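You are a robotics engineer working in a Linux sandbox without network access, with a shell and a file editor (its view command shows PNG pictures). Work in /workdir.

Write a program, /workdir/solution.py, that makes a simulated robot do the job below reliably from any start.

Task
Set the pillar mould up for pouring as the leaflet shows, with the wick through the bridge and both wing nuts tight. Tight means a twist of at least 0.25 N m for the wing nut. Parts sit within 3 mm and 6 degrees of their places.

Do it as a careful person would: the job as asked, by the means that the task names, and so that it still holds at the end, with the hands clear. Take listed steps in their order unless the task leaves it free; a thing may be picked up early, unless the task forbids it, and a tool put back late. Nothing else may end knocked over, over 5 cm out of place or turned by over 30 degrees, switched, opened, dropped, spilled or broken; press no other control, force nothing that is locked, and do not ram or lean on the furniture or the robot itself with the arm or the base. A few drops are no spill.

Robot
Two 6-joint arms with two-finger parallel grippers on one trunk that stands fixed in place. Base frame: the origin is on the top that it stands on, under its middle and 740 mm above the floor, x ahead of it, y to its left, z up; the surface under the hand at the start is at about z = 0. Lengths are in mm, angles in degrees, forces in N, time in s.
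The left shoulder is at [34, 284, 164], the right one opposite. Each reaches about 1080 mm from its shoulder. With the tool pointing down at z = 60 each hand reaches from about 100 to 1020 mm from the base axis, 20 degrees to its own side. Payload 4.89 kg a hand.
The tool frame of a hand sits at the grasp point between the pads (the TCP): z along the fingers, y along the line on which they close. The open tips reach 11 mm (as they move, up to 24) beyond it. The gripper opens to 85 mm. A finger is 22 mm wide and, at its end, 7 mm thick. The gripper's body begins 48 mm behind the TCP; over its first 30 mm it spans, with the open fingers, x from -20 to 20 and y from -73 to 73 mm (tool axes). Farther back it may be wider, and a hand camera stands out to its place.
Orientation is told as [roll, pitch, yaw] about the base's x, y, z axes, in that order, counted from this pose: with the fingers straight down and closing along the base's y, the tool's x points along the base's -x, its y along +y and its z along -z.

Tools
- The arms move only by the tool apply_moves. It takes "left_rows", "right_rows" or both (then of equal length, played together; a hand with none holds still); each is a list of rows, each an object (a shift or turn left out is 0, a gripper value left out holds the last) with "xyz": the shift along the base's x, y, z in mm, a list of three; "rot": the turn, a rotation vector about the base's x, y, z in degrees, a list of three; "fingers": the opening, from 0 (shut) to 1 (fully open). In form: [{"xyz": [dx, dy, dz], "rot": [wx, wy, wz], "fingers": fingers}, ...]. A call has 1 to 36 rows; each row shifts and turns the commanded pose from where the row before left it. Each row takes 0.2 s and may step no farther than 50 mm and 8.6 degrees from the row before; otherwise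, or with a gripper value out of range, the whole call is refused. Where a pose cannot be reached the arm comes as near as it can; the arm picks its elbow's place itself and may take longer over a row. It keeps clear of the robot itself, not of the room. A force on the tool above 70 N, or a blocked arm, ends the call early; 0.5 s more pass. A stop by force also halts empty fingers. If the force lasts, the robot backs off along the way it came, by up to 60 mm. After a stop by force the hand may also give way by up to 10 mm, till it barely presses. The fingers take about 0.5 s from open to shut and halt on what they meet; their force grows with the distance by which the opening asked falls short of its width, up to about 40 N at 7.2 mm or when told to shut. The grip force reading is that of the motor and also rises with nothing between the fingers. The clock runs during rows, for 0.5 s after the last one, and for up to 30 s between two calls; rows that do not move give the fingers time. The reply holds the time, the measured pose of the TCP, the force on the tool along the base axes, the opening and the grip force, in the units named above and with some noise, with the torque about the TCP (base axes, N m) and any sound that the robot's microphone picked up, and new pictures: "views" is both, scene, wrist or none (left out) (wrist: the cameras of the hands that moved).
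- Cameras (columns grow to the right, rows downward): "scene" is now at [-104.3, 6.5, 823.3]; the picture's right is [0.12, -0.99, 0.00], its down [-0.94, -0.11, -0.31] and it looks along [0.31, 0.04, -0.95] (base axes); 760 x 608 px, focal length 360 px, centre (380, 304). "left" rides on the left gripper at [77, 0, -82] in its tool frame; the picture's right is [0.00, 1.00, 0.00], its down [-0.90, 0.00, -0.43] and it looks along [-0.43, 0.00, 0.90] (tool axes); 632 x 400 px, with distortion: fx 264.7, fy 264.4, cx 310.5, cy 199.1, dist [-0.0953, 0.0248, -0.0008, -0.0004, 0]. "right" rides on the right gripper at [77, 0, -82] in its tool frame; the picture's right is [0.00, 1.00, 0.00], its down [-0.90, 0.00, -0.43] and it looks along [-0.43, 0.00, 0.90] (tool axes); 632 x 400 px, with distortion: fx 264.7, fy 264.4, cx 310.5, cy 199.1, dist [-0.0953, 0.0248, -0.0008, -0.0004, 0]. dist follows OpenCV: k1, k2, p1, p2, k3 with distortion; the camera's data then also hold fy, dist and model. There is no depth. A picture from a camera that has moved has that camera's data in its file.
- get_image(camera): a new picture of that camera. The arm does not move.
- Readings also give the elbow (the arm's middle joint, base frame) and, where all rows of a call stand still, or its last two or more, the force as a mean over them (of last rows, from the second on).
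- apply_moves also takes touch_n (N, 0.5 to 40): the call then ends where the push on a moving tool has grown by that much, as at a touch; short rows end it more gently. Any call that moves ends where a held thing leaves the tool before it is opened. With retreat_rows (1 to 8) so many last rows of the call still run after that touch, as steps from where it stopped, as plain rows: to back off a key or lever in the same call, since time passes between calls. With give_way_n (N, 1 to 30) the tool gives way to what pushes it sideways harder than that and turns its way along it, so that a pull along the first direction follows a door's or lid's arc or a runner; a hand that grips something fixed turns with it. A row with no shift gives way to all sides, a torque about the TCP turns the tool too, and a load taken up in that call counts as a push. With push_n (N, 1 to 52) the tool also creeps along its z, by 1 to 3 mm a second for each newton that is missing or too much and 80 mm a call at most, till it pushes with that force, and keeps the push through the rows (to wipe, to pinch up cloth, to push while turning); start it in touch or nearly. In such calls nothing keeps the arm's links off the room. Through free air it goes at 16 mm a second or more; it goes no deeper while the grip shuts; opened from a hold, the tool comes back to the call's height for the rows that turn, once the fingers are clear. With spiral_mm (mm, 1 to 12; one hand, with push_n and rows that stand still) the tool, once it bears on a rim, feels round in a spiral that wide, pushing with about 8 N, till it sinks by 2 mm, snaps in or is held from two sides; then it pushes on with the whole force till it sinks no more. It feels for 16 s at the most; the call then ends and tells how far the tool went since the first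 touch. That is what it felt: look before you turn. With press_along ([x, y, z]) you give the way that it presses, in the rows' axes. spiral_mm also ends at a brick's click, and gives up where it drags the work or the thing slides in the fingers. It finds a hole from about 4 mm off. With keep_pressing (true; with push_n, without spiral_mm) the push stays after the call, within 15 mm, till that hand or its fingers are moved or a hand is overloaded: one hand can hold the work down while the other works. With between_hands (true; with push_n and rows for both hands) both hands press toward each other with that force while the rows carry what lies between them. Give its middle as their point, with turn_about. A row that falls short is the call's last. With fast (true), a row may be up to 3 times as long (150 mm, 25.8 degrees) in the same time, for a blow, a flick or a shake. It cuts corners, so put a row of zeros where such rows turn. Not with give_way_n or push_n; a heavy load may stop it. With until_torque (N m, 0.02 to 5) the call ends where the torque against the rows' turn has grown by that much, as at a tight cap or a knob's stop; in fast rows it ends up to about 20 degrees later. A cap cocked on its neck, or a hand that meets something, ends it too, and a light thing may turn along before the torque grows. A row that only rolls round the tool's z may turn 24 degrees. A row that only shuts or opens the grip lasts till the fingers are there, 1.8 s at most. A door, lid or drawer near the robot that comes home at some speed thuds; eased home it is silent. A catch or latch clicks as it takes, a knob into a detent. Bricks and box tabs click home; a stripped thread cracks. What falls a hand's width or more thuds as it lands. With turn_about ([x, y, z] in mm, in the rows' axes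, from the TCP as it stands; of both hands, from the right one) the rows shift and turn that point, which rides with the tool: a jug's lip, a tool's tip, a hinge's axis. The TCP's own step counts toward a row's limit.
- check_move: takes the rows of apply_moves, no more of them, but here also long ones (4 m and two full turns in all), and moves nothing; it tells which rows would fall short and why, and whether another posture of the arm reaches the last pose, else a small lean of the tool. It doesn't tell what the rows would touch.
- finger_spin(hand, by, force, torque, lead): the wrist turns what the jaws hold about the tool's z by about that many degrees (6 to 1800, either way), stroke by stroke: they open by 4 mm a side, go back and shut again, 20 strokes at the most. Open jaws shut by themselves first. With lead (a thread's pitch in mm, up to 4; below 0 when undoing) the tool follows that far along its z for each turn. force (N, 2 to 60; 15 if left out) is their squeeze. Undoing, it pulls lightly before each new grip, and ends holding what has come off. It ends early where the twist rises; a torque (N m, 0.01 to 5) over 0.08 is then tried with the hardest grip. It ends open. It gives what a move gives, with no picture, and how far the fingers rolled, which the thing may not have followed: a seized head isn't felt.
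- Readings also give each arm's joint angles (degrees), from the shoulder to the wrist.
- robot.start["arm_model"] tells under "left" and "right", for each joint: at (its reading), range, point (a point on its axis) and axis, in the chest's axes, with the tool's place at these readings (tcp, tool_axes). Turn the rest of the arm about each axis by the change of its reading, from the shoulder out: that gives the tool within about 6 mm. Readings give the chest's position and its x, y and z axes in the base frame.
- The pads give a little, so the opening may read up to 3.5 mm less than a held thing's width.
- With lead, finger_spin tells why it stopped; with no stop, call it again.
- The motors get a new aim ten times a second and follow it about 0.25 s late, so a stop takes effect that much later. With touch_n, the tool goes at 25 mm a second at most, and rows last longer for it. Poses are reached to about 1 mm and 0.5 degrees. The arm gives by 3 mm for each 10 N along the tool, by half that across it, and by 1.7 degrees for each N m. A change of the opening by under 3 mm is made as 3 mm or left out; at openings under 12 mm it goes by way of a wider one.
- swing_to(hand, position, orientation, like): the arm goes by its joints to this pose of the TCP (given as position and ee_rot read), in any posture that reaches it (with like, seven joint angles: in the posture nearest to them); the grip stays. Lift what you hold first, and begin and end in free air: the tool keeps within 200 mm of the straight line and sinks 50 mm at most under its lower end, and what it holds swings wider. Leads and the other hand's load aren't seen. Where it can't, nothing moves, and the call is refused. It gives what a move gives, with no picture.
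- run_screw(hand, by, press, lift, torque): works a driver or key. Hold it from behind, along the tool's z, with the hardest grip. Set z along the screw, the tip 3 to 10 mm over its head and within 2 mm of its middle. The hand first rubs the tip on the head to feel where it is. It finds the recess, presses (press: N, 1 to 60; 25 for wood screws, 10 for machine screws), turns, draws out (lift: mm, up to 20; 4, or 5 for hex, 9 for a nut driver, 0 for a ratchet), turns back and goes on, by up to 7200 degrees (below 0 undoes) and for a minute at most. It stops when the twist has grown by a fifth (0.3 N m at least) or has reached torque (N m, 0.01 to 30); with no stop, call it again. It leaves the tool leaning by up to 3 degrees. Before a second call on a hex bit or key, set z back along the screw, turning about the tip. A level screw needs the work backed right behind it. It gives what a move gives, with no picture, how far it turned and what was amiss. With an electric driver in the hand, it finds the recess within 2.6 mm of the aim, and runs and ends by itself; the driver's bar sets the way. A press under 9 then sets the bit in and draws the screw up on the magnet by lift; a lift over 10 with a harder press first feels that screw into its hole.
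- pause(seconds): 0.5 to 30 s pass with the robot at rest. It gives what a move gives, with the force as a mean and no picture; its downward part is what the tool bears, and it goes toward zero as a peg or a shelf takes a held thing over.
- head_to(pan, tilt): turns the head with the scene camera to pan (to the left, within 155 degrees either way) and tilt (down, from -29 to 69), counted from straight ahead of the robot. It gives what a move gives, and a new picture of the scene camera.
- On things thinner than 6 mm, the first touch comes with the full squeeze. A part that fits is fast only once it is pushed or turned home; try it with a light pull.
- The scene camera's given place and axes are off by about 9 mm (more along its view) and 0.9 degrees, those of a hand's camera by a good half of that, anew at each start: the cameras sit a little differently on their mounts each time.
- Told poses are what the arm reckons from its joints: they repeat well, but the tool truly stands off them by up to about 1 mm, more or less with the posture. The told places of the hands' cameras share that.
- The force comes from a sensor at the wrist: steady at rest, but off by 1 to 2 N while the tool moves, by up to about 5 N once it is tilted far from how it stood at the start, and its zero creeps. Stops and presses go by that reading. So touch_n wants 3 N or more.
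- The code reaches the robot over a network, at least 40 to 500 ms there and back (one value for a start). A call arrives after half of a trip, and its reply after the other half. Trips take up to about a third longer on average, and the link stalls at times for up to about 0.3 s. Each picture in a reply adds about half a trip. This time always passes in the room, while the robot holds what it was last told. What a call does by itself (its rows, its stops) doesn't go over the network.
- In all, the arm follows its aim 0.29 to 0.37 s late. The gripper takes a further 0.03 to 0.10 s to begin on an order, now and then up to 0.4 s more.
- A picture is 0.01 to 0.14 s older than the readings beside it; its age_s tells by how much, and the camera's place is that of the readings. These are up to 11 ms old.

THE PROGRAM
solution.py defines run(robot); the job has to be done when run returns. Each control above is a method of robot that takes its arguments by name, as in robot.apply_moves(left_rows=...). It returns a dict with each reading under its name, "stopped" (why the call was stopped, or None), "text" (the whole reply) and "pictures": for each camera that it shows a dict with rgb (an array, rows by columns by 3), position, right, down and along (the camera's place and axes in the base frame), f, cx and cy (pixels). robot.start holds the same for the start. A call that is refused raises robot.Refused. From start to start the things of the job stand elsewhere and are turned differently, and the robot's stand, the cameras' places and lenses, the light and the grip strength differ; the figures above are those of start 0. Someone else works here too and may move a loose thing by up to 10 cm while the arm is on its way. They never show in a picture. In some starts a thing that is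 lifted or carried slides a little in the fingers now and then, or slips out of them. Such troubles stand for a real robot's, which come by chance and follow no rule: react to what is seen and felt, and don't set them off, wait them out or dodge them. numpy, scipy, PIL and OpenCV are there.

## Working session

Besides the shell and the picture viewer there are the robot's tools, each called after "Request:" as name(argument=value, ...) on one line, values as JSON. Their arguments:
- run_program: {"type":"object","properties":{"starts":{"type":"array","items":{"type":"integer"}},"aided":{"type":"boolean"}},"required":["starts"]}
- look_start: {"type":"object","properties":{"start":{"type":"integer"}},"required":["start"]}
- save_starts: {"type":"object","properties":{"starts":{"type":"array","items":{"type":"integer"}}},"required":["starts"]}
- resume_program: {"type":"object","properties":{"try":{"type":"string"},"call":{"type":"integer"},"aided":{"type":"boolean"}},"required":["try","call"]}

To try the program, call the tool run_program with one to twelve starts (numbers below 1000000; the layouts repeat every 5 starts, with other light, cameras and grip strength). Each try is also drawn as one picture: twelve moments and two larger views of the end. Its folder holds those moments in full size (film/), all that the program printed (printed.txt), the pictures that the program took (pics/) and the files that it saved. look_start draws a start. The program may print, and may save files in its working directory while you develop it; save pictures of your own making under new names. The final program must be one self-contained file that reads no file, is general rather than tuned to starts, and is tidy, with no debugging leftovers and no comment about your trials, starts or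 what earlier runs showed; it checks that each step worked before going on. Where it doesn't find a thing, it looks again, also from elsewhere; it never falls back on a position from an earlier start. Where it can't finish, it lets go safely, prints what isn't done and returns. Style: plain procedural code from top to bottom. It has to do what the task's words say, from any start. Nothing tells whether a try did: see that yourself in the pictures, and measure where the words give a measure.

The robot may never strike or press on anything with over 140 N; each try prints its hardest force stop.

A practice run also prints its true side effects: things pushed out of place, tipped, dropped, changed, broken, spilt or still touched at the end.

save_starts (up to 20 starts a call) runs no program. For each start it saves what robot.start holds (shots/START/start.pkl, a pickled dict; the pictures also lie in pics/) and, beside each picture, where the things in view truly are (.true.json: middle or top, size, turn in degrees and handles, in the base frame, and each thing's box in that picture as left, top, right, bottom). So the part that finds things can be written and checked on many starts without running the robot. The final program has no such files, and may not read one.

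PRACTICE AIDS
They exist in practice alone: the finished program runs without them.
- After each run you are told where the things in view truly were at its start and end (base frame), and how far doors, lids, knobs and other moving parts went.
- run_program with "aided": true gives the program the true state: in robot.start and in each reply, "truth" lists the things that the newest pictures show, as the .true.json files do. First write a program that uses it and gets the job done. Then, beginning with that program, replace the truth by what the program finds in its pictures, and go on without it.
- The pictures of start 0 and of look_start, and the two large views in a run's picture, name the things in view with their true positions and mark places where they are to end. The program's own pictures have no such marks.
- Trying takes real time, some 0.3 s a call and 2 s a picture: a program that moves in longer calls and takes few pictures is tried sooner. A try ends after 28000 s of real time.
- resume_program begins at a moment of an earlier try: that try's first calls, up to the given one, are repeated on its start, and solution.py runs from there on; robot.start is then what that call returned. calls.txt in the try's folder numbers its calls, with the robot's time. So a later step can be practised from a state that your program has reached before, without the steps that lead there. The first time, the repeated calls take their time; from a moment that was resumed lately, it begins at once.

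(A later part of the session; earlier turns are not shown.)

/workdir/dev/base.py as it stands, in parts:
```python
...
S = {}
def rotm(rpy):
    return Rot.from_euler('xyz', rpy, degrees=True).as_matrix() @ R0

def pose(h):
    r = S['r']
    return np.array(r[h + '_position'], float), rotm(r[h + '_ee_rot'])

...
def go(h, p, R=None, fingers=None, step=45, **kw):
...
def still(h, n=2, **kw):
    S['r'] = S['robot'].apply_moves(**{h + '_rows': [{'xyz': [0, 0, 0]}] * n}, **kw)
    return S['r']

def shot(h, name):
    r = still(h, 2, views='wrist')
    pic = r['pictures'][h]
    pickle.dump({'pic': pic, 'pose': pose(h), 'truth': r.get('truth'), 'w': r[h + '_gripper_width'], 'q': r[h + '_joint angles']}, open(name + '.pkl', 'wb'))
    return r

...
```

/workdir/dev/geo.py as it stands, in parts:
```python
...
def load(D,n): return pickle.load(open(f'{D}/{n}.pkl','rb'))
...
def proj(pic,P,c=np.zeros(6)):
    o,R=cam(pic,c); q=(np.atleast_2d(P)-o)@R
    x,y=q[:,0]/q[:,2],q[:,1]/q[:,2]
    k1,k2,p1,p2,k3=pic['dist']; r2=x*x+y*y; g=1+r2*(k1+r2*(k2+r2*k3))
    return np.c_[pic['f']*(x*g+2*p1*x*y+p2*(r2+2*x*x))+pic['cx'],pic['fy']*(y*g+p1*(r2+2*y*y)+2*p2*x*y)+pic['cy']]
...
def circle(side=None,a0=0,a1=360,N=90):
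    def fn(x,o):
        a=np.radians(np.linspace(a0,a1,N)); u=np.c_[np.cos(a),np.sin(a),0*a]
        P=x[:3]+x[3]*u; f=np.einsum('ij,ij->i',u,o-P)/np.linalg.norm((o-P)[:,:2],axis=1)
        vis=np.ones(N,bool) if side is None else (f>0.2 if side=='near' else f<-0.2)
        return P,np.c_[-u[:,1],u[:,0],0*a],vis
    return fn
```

View /workdir/tmp/m.png

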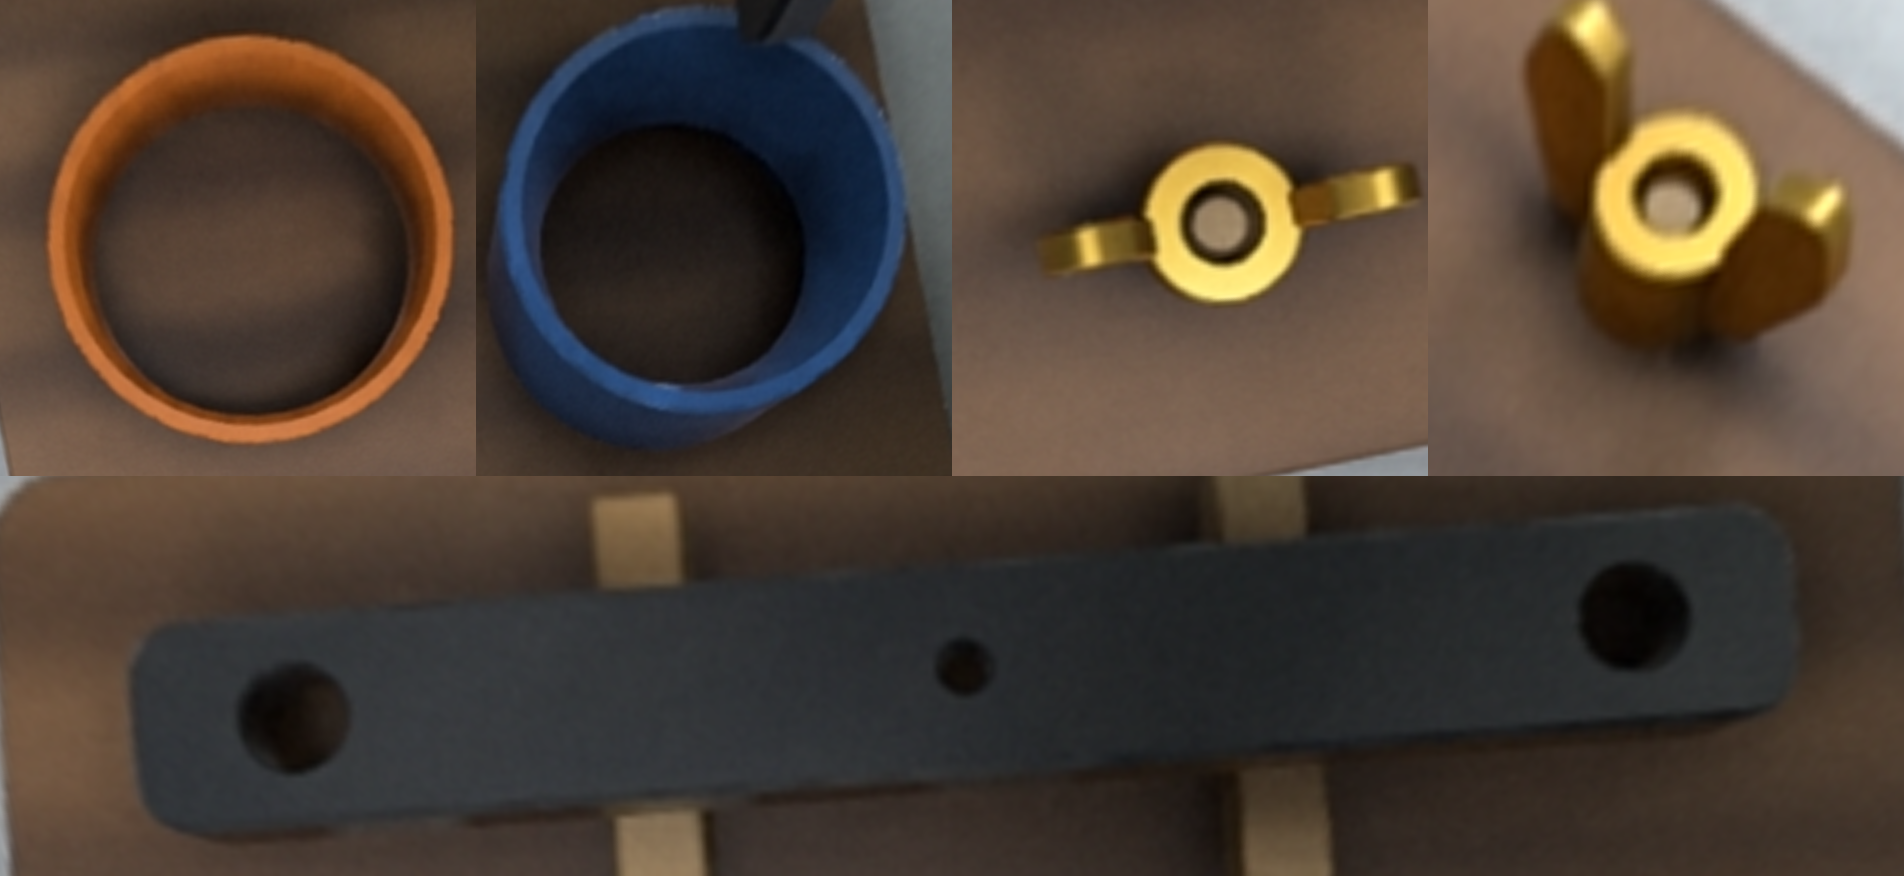

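```bash
cd /workdir; cat dev/base.py > solution.py; cat >> solution.py <<'EOF'

def run(robot):
    S['robot'] = robot; S['r'] = robot.start
    np.set_printoptions(precision=2, suppress=True)
    for h in ('left', 'right'):
        p, _ = pose(h)
        go(h, [p[0], p[1], 400])
    go('right', [300, -200, 400])
    go('left', [300, 200, 400])
    go('right', [300, -100, 330], rotm([0, 0, 0]))
    go('left', [300, 130, 420], rotm([0, -35, -90]))
    shot('left', 'h0')
    go('right', [300, -100, 330], rotm([0, 0, 90]), fingers=0.07)
    still('right', 4)
    shot('left', 'h1')
    go('right', [300, -100, 330], rotm([0, 0, -90]), fingers=0.6)
    still('right', 4)
    shot('left', 'h2'); shot('right', 'h2r')
    go('left', [300, 250, 400], rotm([0, 0, 0]))
    h = 'right'
    go(h, [290, -60, 200], rotm([0, 0, 0]))
    still(h, 3)
    p0, Ra = pose(h); cmd = p0.copy()
    for d in ([0, 0, 0], [0, 0, -30], [0, 0, 0], [0.3, 0, 0], [0.3, 0, 0], [0.3, 0, 0], [-0.3, 0, 0], [-0.3, 0, 0], [0, 0.5, 0], [0, -0.5, 0], [0, 0, -5], [0, 0, -40], [0, 0, 0], [0, 0, 40], [20, 0, 0], [-20, 0, 0], [0, 0, -10], [0, 0, -10], [0, 0, -10]):
        S['r'] = robot.apply_moves(right_rows=[{'xyz': d}]); cmd += d
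        a = pose(h)[0] - cmd
        still(h, 2)
        print(d, a, pose(h)[0] - cmd, S['r']['right_ee_rot'], S['r']['right_wrist_force'])
    for f in (1, 0.68, 0.5, 0.2, 0.0):
        go(h, [290, -60, 34], fingers=f); still(h, 3)
        r = S['r'] = robot.apply_moves(right_rows=[{'xyz': [0, 0, -1]}] * 30, touch_n=4)
        print(f, r['right_gripper_width'], r['right_position'], r['right_wrist_force'], r['right_finger_force'], r['stopped'])
        r = still(h, 3); print('   ', r['right_position'], r['right_wrist_force'])
        go(h, [290, -60, 34])
    print(r['text'])
    go(h, [290, -60, 200])
EOF
```

```text
(no output)
```

Request:
run_program(starts=[0], aided=true)

```text
start 0: the program ran to its end; ended at 124 s after 81 calls; force stops 0; side effects: none; picture: runs/010_start0/film.png
truly, at the start (base frame, mm): mould stand middle [188.0, 30.0, 71.0], turned -85.0 degrees; pink mould seal middle [113.0, 287.0, 23.0], turned -86.0 degrees; long wick middle [119.0, 203.0, 66.0], turned -86.0 degrees; mould shell middle [208.0, 300.0, 57.0], turned -86.0 degrees; mould shell middle [215.0, 212.0, 57.0], turned -86.0 degrees; orange clamp band middle [103.0, -167.0, 20.0], turned -83.0 degrees; blue pouring collar middle [113.0, -259.0, 23.0], turned -83.0 degrees; wick bridge middle [193.0, -203.0, 24.0], turned -83.0 degrees; wing nut middle [32.0, -182.0, 22.0], turned -83.0 degrees; wing nut middle [41.0, -261.0, 22.0], turned -83.0 degrees; pillar mould leaflet middle [441.0, 61.0, 133.0], turned -101.0 degrees
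truly, at the end (base frame, mm): mould stand middle [188.0, 30.0, 71.0], turned -85.0 degrees; long wick middle [119.0, 203.0, 66.0], turned -86.0 degrees; mould shell middle [208.0, 300.0, 57.0], turned -86.0 degrees; mould shell middle [215.0, 212.0, 57.0], turned -86.0 degrees; orange clamp band middle [103.0, -167.0, 20.0], turned -83.0 degrees; blue pouring collar middle [113.0, -259.0, 23.0], turned -83.0 degrees; wick bridge middle [193.0, -203.0, 24.0], turned -83.0 degrees; wing nut middle [32.0, -182.0, 22.0], turned -83.0 degrees; wing nut middle [41.0, -261.0, 22.0], turned -83.0 degrees; pillar mould leaflet middle [441.0, 61.0, 133.0], turned -101.0 degrees; collar board middle [116.0, -212.0, 11.0], turned -83.0 degrees; shell board middle [168.0, 253.0, 7.0], turned -86.0 degrees
20, 0, 0] [ 0.1  0.3 -0.3] [-0.2  0.3 -0.3] [0.0, 0.1, 0.1] [0.0, 0.0, 0.3]
[-20, 0, 0] [ 0.4  0.1 -0.7] [ 0.5  0.1 -0.7] [0.0, 0.1, 0.2] [0.6, 0.2, 0.1]
[0, 0, -10] [-0.7  0.1  0. ] [-0.6  0.1  0.1] [0.0, 0.1, 0.2] [0.1, -0.2, 0.2]
[0, 0, -10] [-0.6  0.1 -0.4] [-0.6  0.1 -0.2] [0.0, 0.1, 0.1] [0.5, -0.1, 0.2]
[0, 0, -10] [-0.5  0.5  0.1] [-0.5  0.5  0.2] [0.0, 0.1, 0.1] [0.2, 0.5, 0.7]
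1 85.3 [290.5, -60.2, 10.8] [0.1, 0.8, 1.2] 0.3 stopped in row 25 (right hand): the force on the tool changed by as much as was asked; the commanded pose now lies on the row's line, as far along as the tool got
    [290.5, -60.3, 10.8] [0.3, 0.6, 1.0]
0.68 58.0 [289.7, -59.3, 19.0] [0.2, -0.3, 0.6] 0.1 stopped in row 17 (right hand): the force on the tool changed by as much as was asked; the commanded pose now lies on the row's line, as far along as the tool got
    [289.7, -59.3, 19.0] [0.3, -0.2, 0.6]
0.5 43.3 [290.0, -59.2, 21.9] [0.1, 0.0, 0.8] 0.2 stopped in row 15 (right hand): the force on the tool changed by as much as was asked; the commanded pose now lies on the row's line, as far along as the tool got
    [290.0, -59.2, 21.9] [0.4, 0.0, 0.4]
0.2 17.2 [290.2, -59.4, 24.1] [0.4, 0.0, 1.1] 0.1 stopped in row 13 (right hand): the force on the tool changed by as much as was asked; the commanded pose now lies on the row's line, as far along as the tool got
    [290.2, -59.4, 24.1] [0.3, -0.1, 0.5]
0.0 0.0 [290.2, -59.5, 23.7] [0.2, 0.1, 0.5] 31.8 stopped in row 13 (right hand): the force on the tool changed by as much as was asked; the commanded pose now lies on the row's line, as far along as the tool got
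    [290.2, -59.5, 23.7] [0.2, 0.0, 0.5]
t: 121.8
left_position: [299.3, 249.9, 400.0]
left_ee_rot: [0.2, -0.2, 0.0]
left_wrist_force: [0.2, -0.1, -0.2]
left_mean force: [0.1, 0.06, -0.22]
left_torque: [0.0, 0.01, 0.0]
left_gripper_width: 85.3
left_finger_force: 0.0
left_joint angles: [8.5, -30.4, 0.0, 103.9, 73.7, 90.2, 8.4]
left_elbow: [-154.1, 445.0, 530.9]
right_position: [290.2, -59.5, 23.7]
right_ee_rot: [0.1, 0.0, 0.1]
right_wrist_force: [0.2, 0.0, 0.5]
right_mean force: [0.14, 0.03, 0.57]
right_torque: [-0.01, 0.02, 0.01]
right_gripper_width: 0.0
right_finger_force: 31.5
right_joint angles: [39.1, 10.1, 0.0, 133.7, 143.9, 89.9, 39.0]
right_elbow: [114.0, -367.2, 582.1]
right joints allow a turn about the tool's z of: [130.0, -210.0]
chest position: [-0.1, -0.1, 164.0]
chest axes: [[1.0, 0.0, 0.0], [0.0, 1.0, 0.0], [0.0, 0.0, 1.0]]
head pan, tilt: [6.6, 71.7]
```

```bash
cd /workdir; head -26 runs/010_start0/printed.txt; cat > dev/t1.py <<'EOF'
import sys; sys.path.insert(0,'dev')
from geo import *
D='runs/010_start0'
cL=np.array([-0.73,0.09,0.0,-1.55,2.7,-12.3])
out=[]
for n in ('h0','h1'):
    p=load(D,n)['pic']; res=3
    a,b=np.meshgrid(np.arange(-120*res,120*res)/res,np.arange(-200*res,40*res)/res)
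    P=np.c_[(300-a).ravel(),np.full(a.size,-100),(330-b).ravel()]
    uv=proj(p,P,cL).reshape(a.shape+(2,)).astype(np.float32)
    im=cv2.remap(np.ascontiguousarray(p['rgb'][:,:,::-1]),uv[...,0],uv[...,1],cv2.INTER_CUBIC)
    im=(255*(im/255.)**0.6).astype(np.uint8)
    for x in range(-120,120,20):
        for z in range(-200,40,20): cv2.circle(im,((x+120)*res,(z+200)*res),2,(0,0,255) if x==0 or z==0 else (0,255,255),-1)
    out.append(im)
cv2.imwrite('tmp/m.png',np.hstack(out))
EOF
python3 dev/t1.py
```

```text
[0, 0, 0] [0. 0. 0.] [0. 0. 0.] [-0.2, 0.3, 0.1] [0.1, -0.1, 0.4]
[0, 0, -30] [ 0.   0.  -0.2] [-0.1  0.   0. ] [-0.2, 0.3, 0.1] [0.3, 0.5, 0.2]
[0, 0, 0] [-0.1  0.   0. ] [-0.1  0.   0. ] [-0.2, 0.3, 0.1] [0.4, 0.6, 0.1]
[0.3, 0, 0] [-0.4  0.   0. ] [-0.4  0.   0. ] [-0.2, 0.3, 0.1] [0.1, 0.4, 0.1]
[0.3, 0, 0] [ 0.2  0.1 -0.4] [ 0.2  0.1 -0.3] [-0.2, 0.3, 0.1] [0.1, 0.3, 0.0]
[0.3, 0, 0] [-0.1  0.1 -0.3] [-0.1  0.1 -0.3] [-0.2, 0.3, 0.1] [0.0, 0.4, 0.2]
[-0.3, 0, 0] [ 0.2  0.1 -0.3] [ 0.2  0.1 -0.3] [-0.2, 0.3, 0.1] [0.2, 0.2, 0.2]
[-0.3, 0, 0] [-0.3  0.  -0.1] [-0.3  0.  -0.2] [-0.2, 0.3, 0.1] [0.2, 0.3, 0.1]
[0, 0.5, 0] [-0.3 -0.5 -0.1] [-0.3 -0.5 -0.2] [-0.2, 0.3, 0.1] [0.3, 0.3, 0.3]
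[0, -0.5, 0] [-0.3  0.  -0.1] [-0.3  0.  -0.1] [-0.2, 0.3, 0.1] [0.4, 0.2, 0.2]
[0, 0, -5] [-0.3 -0.1 -0.7] [-0.2 -0.1 -0.6] [-0.2, 0.3, 0.1] [0.5, 0.3, 0.6]
[0, 0, -40] [-0.2  0.2 -0.2] [-0.3  0.2  0. ] [-0.2, 0.3, 0.1] [0.3, 0.0, 0.4]
[0, 0, 0] [-0.3  0.2  0. ] [-0.3  0.2  0. ] [-0.2, 0.3, 0.1] [0.4, 0.2, 0.5]
[0, 0, 40] [-0.4 -0.1 -0.3] [-0.4  0.  -0.4] [0.0, 0.1, 0.1] [0.4, 0.0, 0.1]
[20, 0, 0] [ 0.1  0.3 -0.3] [-0.2  0.3 -0.3] [0.0, 0.1, 0.1] [0.0, 0.0, 0.3]
[-20, 0, 0] [ 0.4  0.1 -0.7] [ 0.5  0.1 -0.7] [0.0, 0.1, 0.2] [0.6, 0.2, 0.1]
[0, 0, -10] [-0.7  0.1  0. ] [-0.6  0.1  0.1] [0.0, 0.1, 0.2] [0.1, -0.2, 0.2]
[0, 0, -10] [-0.6  0.1 -0.4] [-0.6  0.1 -0.2] [0.0, 0.1, 0.1] [0.5, -0.1, 0.2]
[0, 0, -10] [-0.5  0.5  0.1] [-0.5  0.5  0.2] [0.0, 0.1, 0.1] [0.2, 0.5, 0.7]
1 85.3 [290.5, -60.2, 10.8] [0.1, 0.8, 1.2] 0.3 stopped in row 25 (right hand): the force on the tool changed by as much as was asked; the commanded pose now lies on the row's line, as far along as the tool got
    [290.5, -60.3, 10.8] [0.3, 0.6, 1.0]
0.68 58.0 [289.7, -59.3, 19.0] [0.2, -0.3, 0.6] 0.1 stopped in row 17 (right hand): the force on the tool changed by as much as was asked; the commanded pose now lies on the row's line, as far along as the tool got
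    [289.7, -59.3, 19.0] [0.3, -0.2, 0.6]
0.5 43.3 [290.0, -59.2, 21.9] [0.1, 0.0, 0.8] 0.2 stopped in row 15 (right hand): the force on the tool changed by as much as was asked; the commanded pose now lies on the row's line, as far along as the tool got
    [290.0, -59.2, 21.9] [0.4, 0.0, 0.4]
0.2 17.2 [290.2, -59.4, 24.1] [0.4, 0.0, 1.1] 0.1 stopped in row 13 (right hand): the force on the tool changed by as much as was asked; the commanded pose now lies on the row's line, as far along as the tool got
```

View /workdir/tmp/m.png

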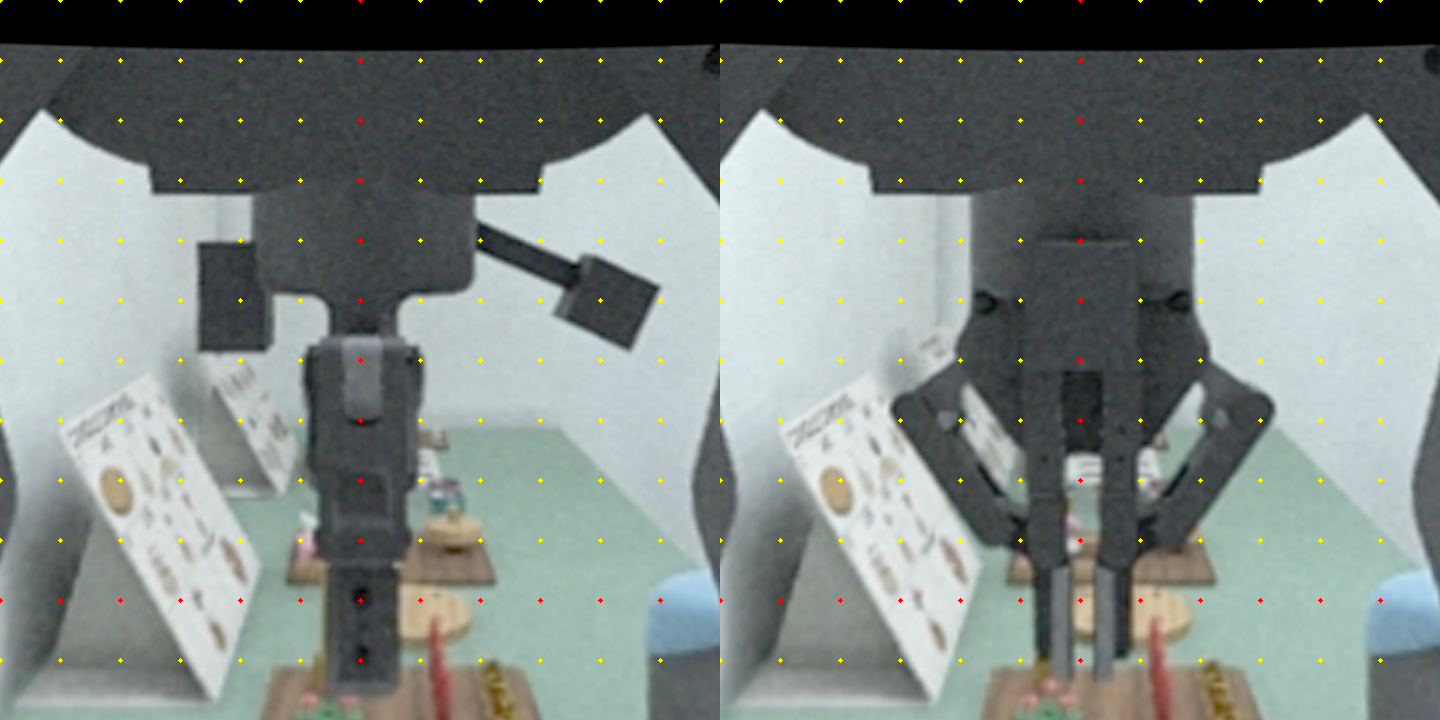

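```bash
cd /workdir; ls; ls dev runs; cat dev/base.py; cat dev/geo.py
```

```text
dev
pics
runs
shots
solution.py
start0
tmp
dev:
ba.py
base.py
geo.py
mont.py
t1.py

runs:
002_start1
003_start0
004_start0
005_start0
006_start0
007_start0
008_start0
009_start0
010_start0
import numpy as np, cv2, pickle
from scipy.spatial.transform import Rotation as Rot

R0 = np.diag([-1.0, 1.0, -1.0])
CAM_T = np.array([77.0, 0, -82])
S = {}

def rotm(rpy):
    return Rot.from_euler('xyz', rpy, degrees=True).as_matrix() @ R0

def pose(h):
    r = S['r']
    return np.array(r[h + '_position'], float), rotm(r[h + '_ee_rot'])

def rows_to(p0, Ra, p1, Rb, step=45, astep=8, fingers=None):
    rv = Rot.from_matrix(Rb @ Ra.T).as_rotvec(degrees=True)
    d = np.asarray(p1, float) - p0
    n = int(max(1, np.ceil(np.linalg.norm(d) / step), np.ceil(np.linalg.norm(rv) / astep)))
    row = {'xyz': (d / n).tolist(), 'rot': (rv / n).tolist()}
    if fingers is not None: row['fingers'] = fingers
    return [dict(row) for _ in range(n)]

def go(h, p, R=None, fingers=None, step=45, **kw):
    p0, Ra = pose(h)
    if R is None: R = Ra
    rows = rows_to(p0, Ra, p, R, step=step, fingers=fingers)
    while rows:
        S['r'] = S['robot'].apply_moves(**{h + '_rows': rows[:36]}, **kw)
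        rows = rows[36:]
    r = S['r']
    if np.linalg.norm(np.array(r[h + "_position"]) - p) > 3 or r["stopped"]: print(h, "SHORT", np.round(p, 1), "->", r[h + "_position"], r[h + "_ee_rot"], r["stopped"])
    return r

def snap(h, name):
    r = S['robot'].get_image(camera=h)
    pic = r['pictures'][h]
    pickle.dump({'pic': pic, 'pose': pose(h) if h != 'scene' else None, 'truth': r.get('truth')}, open(name + '.pkl', 'wb'))
    return r

def still(h, n=2, **kw):
    S['r'] = S['robot'].apply_moves(**{h + '_rows': [{'xyz': [0, 0, 0]}] * n}, **kw)
    return S['r']

def shot(h, name):
    r = still(h, 2, views='wrist')
    pic = r['pictures'][h]
    pickle.dump({'pic': pic, 'pose': pose(h), 'truth': r.get('truth'), 'w': r[h + '_gripper_width'], 'q': r[h + '_joint angles']}, open(name + '.pkl', 'wb'))
    return r

def view(h, target, dist, yaw, elev, name, off=10):
    R = rotm([0, -(64.5 - elev) - off, yaw])
    d = np.array([np.cos(np.radians(elev)) * np.cos(np.radians(yaw)), np.cos(np.radians(elev)) * np.sin(np.radians(yaw)), -np.sin(np.radians(elev))])
    tcp = np.array(target, float) - dist * d - R @ CAM_T
    go(h, tcp, R)
    shot(h, name)

def chk(h, wps):
    p0, Ra = pose(h); rows = []
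    for p, R in wps:
        rv = Rot.from_matrix(R @ Ra.T).as_rotvec(degrees=True)
        rows.append({'xyz': (np.array(p) - p0).tolist(), 'rot': rv.tolist()})
        p0, Ra = np.array(p, float), R
    return S['robot'].check_move(**{h + '_rows': rows})['text']

SIDE = {'left': 1, 'right': -1}
def polar(h, p):
    s = SIDE[h]; dx, dy = p[0] - 60, s * p[1] - 420
    d = np.hypot(dx, dy)
    return np.degrees(np.arctan2(dy, dx) + np.arcsin(134 / d)), np.sqrt(d * d - 134 ** 2)
def unpolar(h, th, r, z):
    c, sn = np.cos(np.radians(th)), np.sin(np.radians(th))
    return np.array([60 + r * c + 134 * sn, SIDE[h] * (420 + r * sn - 134 * c), z])
def sweep(h, th1, r1, z1, yaw1):
    p, R = pose(h); th0, r0 = polar(h, p); yaw0 = S['r'][h + '_ee_rot'][2]; z0 = p[2]
    n = int(max(2, abs(th1 - th0) / 4.5, abs(yaw1 - yaw0) / 8, abs(r1 - r0) / 30, abs(z1 - z0) / 30)) + 1
    rows = []
    for i in range(1, n + 1):
        t = i / n
        q = unpolar(h, th0 + t * (th1 - th0), r0 + t * (r1 - r0), z0 + t * (z1 - z0)); Rq = rotm([0, 0, yaw0 + t * (yaw1 - yaw0)])
        rows += rows_to(p, R, q, Rq); p, R = q, Rq
    while rows:
        S['r'] = S['robot'].apply_moves(**{h + '_rows': rows[:36]}); rows = rows[36:]
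    print('sweep', h, S['r'][h + '_position'], S['r'][h + '_joint angles'], S['r']['stopped'])
def code(t):
    import re
    if 'every row' in t: return 'ok   '
    m = re.search(r'\(row (\d+): (.*?); short by (\d+)', t)
    why = m.group(2)
    return m.group(1) + ('B' if 'body' in why else 'J' if 'joint' in why else 'A' if 'other' in why else '?' + why) + m.group(3).ljust(3)

def park(h):
    p, _ = pose(h); s = SIDE[h]
    go(h, [p[0], p[1], max(p[2], 400)])
    sweep(h, 0, 260, 520, 0)
    sweep(h, 90, 260, 520, s * 90)
    sweep(h, 90, 450, 430, s * 90)
def unpark(h):
    s = SIDE[h]
    sweep(h, 90, 260, 520, s * 90)
    sweep(h, 0, 260, 520, 0)
    go(h, [280, s * 100, 400])
    go(h, [250, s * 20, 300])
import numpy as np, cv2, pickle
from scipy.spatial.transform import Rotation as Rot
from scipy.optimize import least_squares
np.set_printoptions(precision=2,suppress=True,linewidth=160)
def load(D,n): return pickle.load(open(f'{D}/{n}.pkl','rb'))
def cam(pic,c=np.zeros(6)):
    R=np.array([pic['right'],pic['down'],pic['along']],float).T
    U,_,V=np.linalg.svd(R); R=U@V
    return np.array(pic['position'],float)+R@c[3:], R@Rot.from_rotvec(c[:3],degrees=True).as_matrix()
def proj(pic,P,c=np.zeros(6)):
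    o,R=cam(pic,c); q=(np.atleast_2d(P)-o)@R
    x,y=q[:,0]/q[:,2],q[:,1]/q[:,2]
    k1,k2,p1,p2,k3=pic['dist']; r2=x*x+y*y; g=1+r2*(k1+r2*(k2+r2*k3))
    return np.c_[pic['f']*(x*g+2*p1*x*y+p2*(r2+2*x*x))+pic['cx'],pic['fy']*(y*g+p1*(r2+2*y*y)+2*p2*x*y)+pic['cy']]
def rays(pic,uv,c=np.zeros(6)):
    K=np.array([[pic['f'],0,pic['cx']],[0,pic['fy'],pic['cy']],[0,0,1]])
    n=cv2.undistortPointsIter(np.asarray(uv,float).reshape(-1,1,2),K,np.array(pic['dist'],float),None,None,(3,30,1e-9)).reshape(-1,2)
    o,R=cam(pic,c); d=np.c_[n,np.ones(len(n))]@R.T
    return o,d/np.linalg.norm(d,axis=1)[:,None]
def atz(pic,uv,z,c=np.zeros(6)):
    o,d=rays(pic,uv,c); return o+d*((z-o[2])/d[:,2])[:,None]
def ortho(pic,c,cx,cy,z,half,res=8,yaw=0):
    g=(np.arange(-half*res,half*res)+0.5)/res
    a,b=np.meshgrid(g,g); cs,sn=np.cos(np.radians(yaw)),np.sin(np.radians(yaw))
    lx,ly=-b,-a
    P=np.c_[(cx+cs*lx-sn*ly).ravel(),(cy+sn*lx+cs*ly).ravel(),np.full(a.size,z)]
    uv=proj(pic,P,c).reshape(a.shape+(2,)).astype(np.float32)
    return cv2.remap(np.ascontiguousarray(pic['rgb'][:,:,::-1]),uv[...,0],uv[...,1],cv2.INTER_CUBIC)

def sample(img,uv):
    return cv2.remap(img,uv[...,0].astype(np.float32),uv[...,1].astype(np.float32),cv2.INTER_LINEAR,borderMode=cv2.BORDER_REPLICATE)
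def edges(img,uv,n,reach,step=0.25):
    s=np.arange(-reach-1,reach+1.01,step)
    pr=sample(img,uv[:,None,:]+s[None,:,None]*n[:,None,:])
    k=int(0.75/step)
    g=np.linalg.norm(pr[:,2*k:]-pr[:,:-2*k],axis=2); s=s[k:-k]
    from scipy.ndimage import gaussian_filter1d
    g=gaussian_filter1d(g,1.5,axis=1)
    i=np.clip(np.argmax(g*np.exp(-0.5*(s/reach)**2),axis=1),1,len(s)-2); a=np.arange(len(g))
    for _ in range(4):
        i=np.clip(i+(g[a,i+1]>g[a,i]).astype(int)-(g[a,i-1]>g[a,i]).astype(int),1,len(s)-2)
    den=g[a,i-1]-2*g[a,i]+g[a,i+1]
    off=s[i]+step*np.clip(0.5*(g[a,i-1]-g[a,i+1])/np.minimum(den,-1e-6),-1,1)
    return off,g[a,i]
def fitcurve(pics,c,fn,x0,free=None,reaches=(4,2.5,1.5,1.5),minc=8,show=None):
    x=np.array(x0,float); free=np.array(range(len(x)) if free is None else free)
    imgs=[cv2.GaussianBlur(p['rgb'].astype(np.float32),(0,0),0.6) for p in pics]
    for reach in reaches:
        obs=[]
        for p,img in zip(pics,imgs):
            o,_=cam(p,c); P,T,vis=fn(x,o); uv=proj(p,P,c); t=proj(p,P+0.1*T,c)-uv; t/=np.linalg.norm(t,axis=1)[:,None]; n=np.c_[t[:,1],-t[:,0]]
            off,g=edges(img,uv,n,reach)
            ok=vis&(g>minc)&(uv[:,0]>4)&(uv[:,0]<627)&(uv[:,1]>4)&(uv[:,1]<395)
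            obs.append((p,o,uv+off[:,None]*n,n,ok))
        def res(z):
            y=x.copy();y[free]=z
            return np.concatenate([np.einsum('ij,ij->i',proj(p,fn(y,o)[0],c)-e,n)[ok] for p,o,e,n,ok in obs])
        s=least_squares(res,x[free],loss='cauchy',f_scale=0.4); x[free]=s.x
    r=res(x[free])
    return x,len(r),np.median(abs(r))
def circle(side=None,a0=0,a1=360,N=90):
    def fn(x,o):
        a=np.radians(np.linspace(a0,a1,N)); u=np.c_[np.cos(a),np.sin(a),0*a]
        P=x[:3]+x[3]*u; f=np.einsum('ij,ij->i',u,o-P)/np.linalg.norm((o-P)[:,:2],axis=1)
        vis=np.ones(N,bool) if side is None else (f>0.2 if side=='near' else f<-0.2)
        return P,np.c_[-u[:,1],u[:,0],0*a],vis
    return fn
```

```bash
cd /workdir; cat dev/mont.py; ls dev/* tmp | head -100; cat start0/pics/000_right.json; ls shots/0 shots/0/pics; cat shots/0/pics/*scene.true.json | head -80
```

```text
import sys,cv2,numpy as np,pickle
def L(path):
    if path.endswith('.png'): im=cv2.imread(path)
    else: im=pickle.load(open(path,'rb'))['pic']['rgb'][:,:,::-1]
    return cv2.rotate(np.ascontiguousarray(im),cv2.ROTATE_180) if im.shape[0]==400 else cv2.resize(im,(632,400))
def mont(paths,out,cols=3,s=1.0):
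    ims=[]
    for p in paths:
        im=L(p).copy(); cv2.putText(im,p.split('/')[-1][:-4],(5,20),0,0.7,(0,255,255),2); ims.append(im)
    while len(ims)%cols: ims.append(ims[0]*0)
    m=np.vstack([np.hstack(ims[i:i+cols]) for i in range(0,len(ims),cols)])
    cv2.imwrite(out,cv2.resize(m,None,fx=s,fy=s,interpolation=cv2.INTER_CUBIC if s>1 else cv2.INTER_AREA))
if __name__=='__main__':
    D=sys.argv[1]; cols=int(sys.argv[2]); s=float(sys.argv[3])
    mont([D+'/'+n+('' if n.endswith('.png') else '.pkl') for n in sys.argv[4:]],'tmp/m.png',cols,s)
dev/ba.py
dev/base.py
dev/geo.py
dev/mont.py
dev/t1.py

tmp:
leaf.png
leaf0.png
leaf1.png
leaf2.png
leaf3.png
leaf4.png
leaf5.png
leaf6.png
leaf7.png
leaf8.png
leafz.png
m.png
m0.png
m12.png
m18.png
m6.png
parts.png
{"position": [443.7, -210.7, 349.2], "right": [-0.0006, 1.0, -0.0], "down": [0.9027, 0.0006, 0.4303], "along": [0.4303, 0.0002, -0.9027], "f": 264.7, "cx": 310.5, "cy": 199.1, "fy": 264.4, "dist": [-0.0953, 0.0248, -0.0008, -0.0004, 0], "model": "radial", "age_s": 0.087}shots/0:
pics
start.pkl

shots/0/pics:
000_left.json
000_left.png
000_left.true.json
000_right.json
000_right.png
000_right.true.json
000_scene.json
000_scene.png
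000_scene.true.json
{"time_s": 0.0, "things": [{"name": "mould stand", "centre": [188.0, 30.0, 71.0], "size": [156.0, 92.0, 142.0], "yaw": -85.0, "tilt": 0, "foot_top_z": [0.0, 142.0], "box": [351, 270, 419, 316]}, {"name": "pink mould seal", "centre": [113.0, 287.0, 23.0], "size": [55.0, 55.0, 21.0], "yaw": -86.0, "tilt": 0, "foot_top_z": [12.0, 33.0], "box": [265, 300, 283, 312]}, {"name": "long wick", "centre": [119.0, 203.0, 66.0], "size": [20.0, 20.0, 107.0], "yaw": -86.0, "tilt": 0, "foot_top_z": [12.0, 119.0], "box": [297, 297, 312, 318]}, {"name": "mould shell", "centre": [208.0, 300.0, 57.0], "size": [55.0, 27.0, 90.0], "yaw": -86.0, "tilt": 0, "foot_top_z": [12.0, 102.0], "box": [252, 252, 286, 279]}, {"name": "mould shell", "centre": [215.0, 212.0, 57.0], "size": [55.0, 27.0, 90.0], "yaw": -86.0, "tilt": 0, "foot_top_z": [12.0, 102.0], "box": [292, 254, 322, 281]}, {"name": "orange clamp band", "centre": [103.0, -167.0, 20.0], "size": [58.0, 58.0, 16.0], "yaw": -83.0, "tilt": 0, "foot_top_z": [12.0, 28.0], "box": [455, 326, 482, 353]}, {"name": "blue pouring collar", "centre": [113.0, -259.0, 23.0], "size": [58.0, 58.0, 22.0], "yaw": -83.0, "tilt": 0, "foot_top_z": [12.0, 34.0], "box": [495, 326, 522, 354]}, {"name": "wick bridge", "centre": [193.0, -203.0, 24.0], "size": [140.0, 18.0, 8.0], "yaw": -83.0, "tilt": 0, "foot_top_z": [20.0, 28.0], "box": [455, 299, 517, 307]}, {"name": "wing nut", "centre": [32.0, -182.0, 22.0], "size": [37.0, 16.0, 21.0], "yaw": -83.0, "tilt": 0, "foot_top_z": [12.0, 33.0], "box": [465, 368, 483, 376]}, {"name": "wing nut", "centre": [41.0, -261.0, 22.0], "size": [37.0, 16.0, 21.0], "yaw": -83.0, "tilt": 0, "foot_top_z": [12.0, 33.0], "box": [503, 369, 511, 377]}, {"name": "pillar mould leaflet", "centre": [441.0, 61.0, 133.0], "size":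 [420.0, 193.0, 265.0], "yaw": -101.0, "tilt": 0, "foot_top_z": [0.0, 265.0], "box": [297, 79, 501, 259]}]}
```

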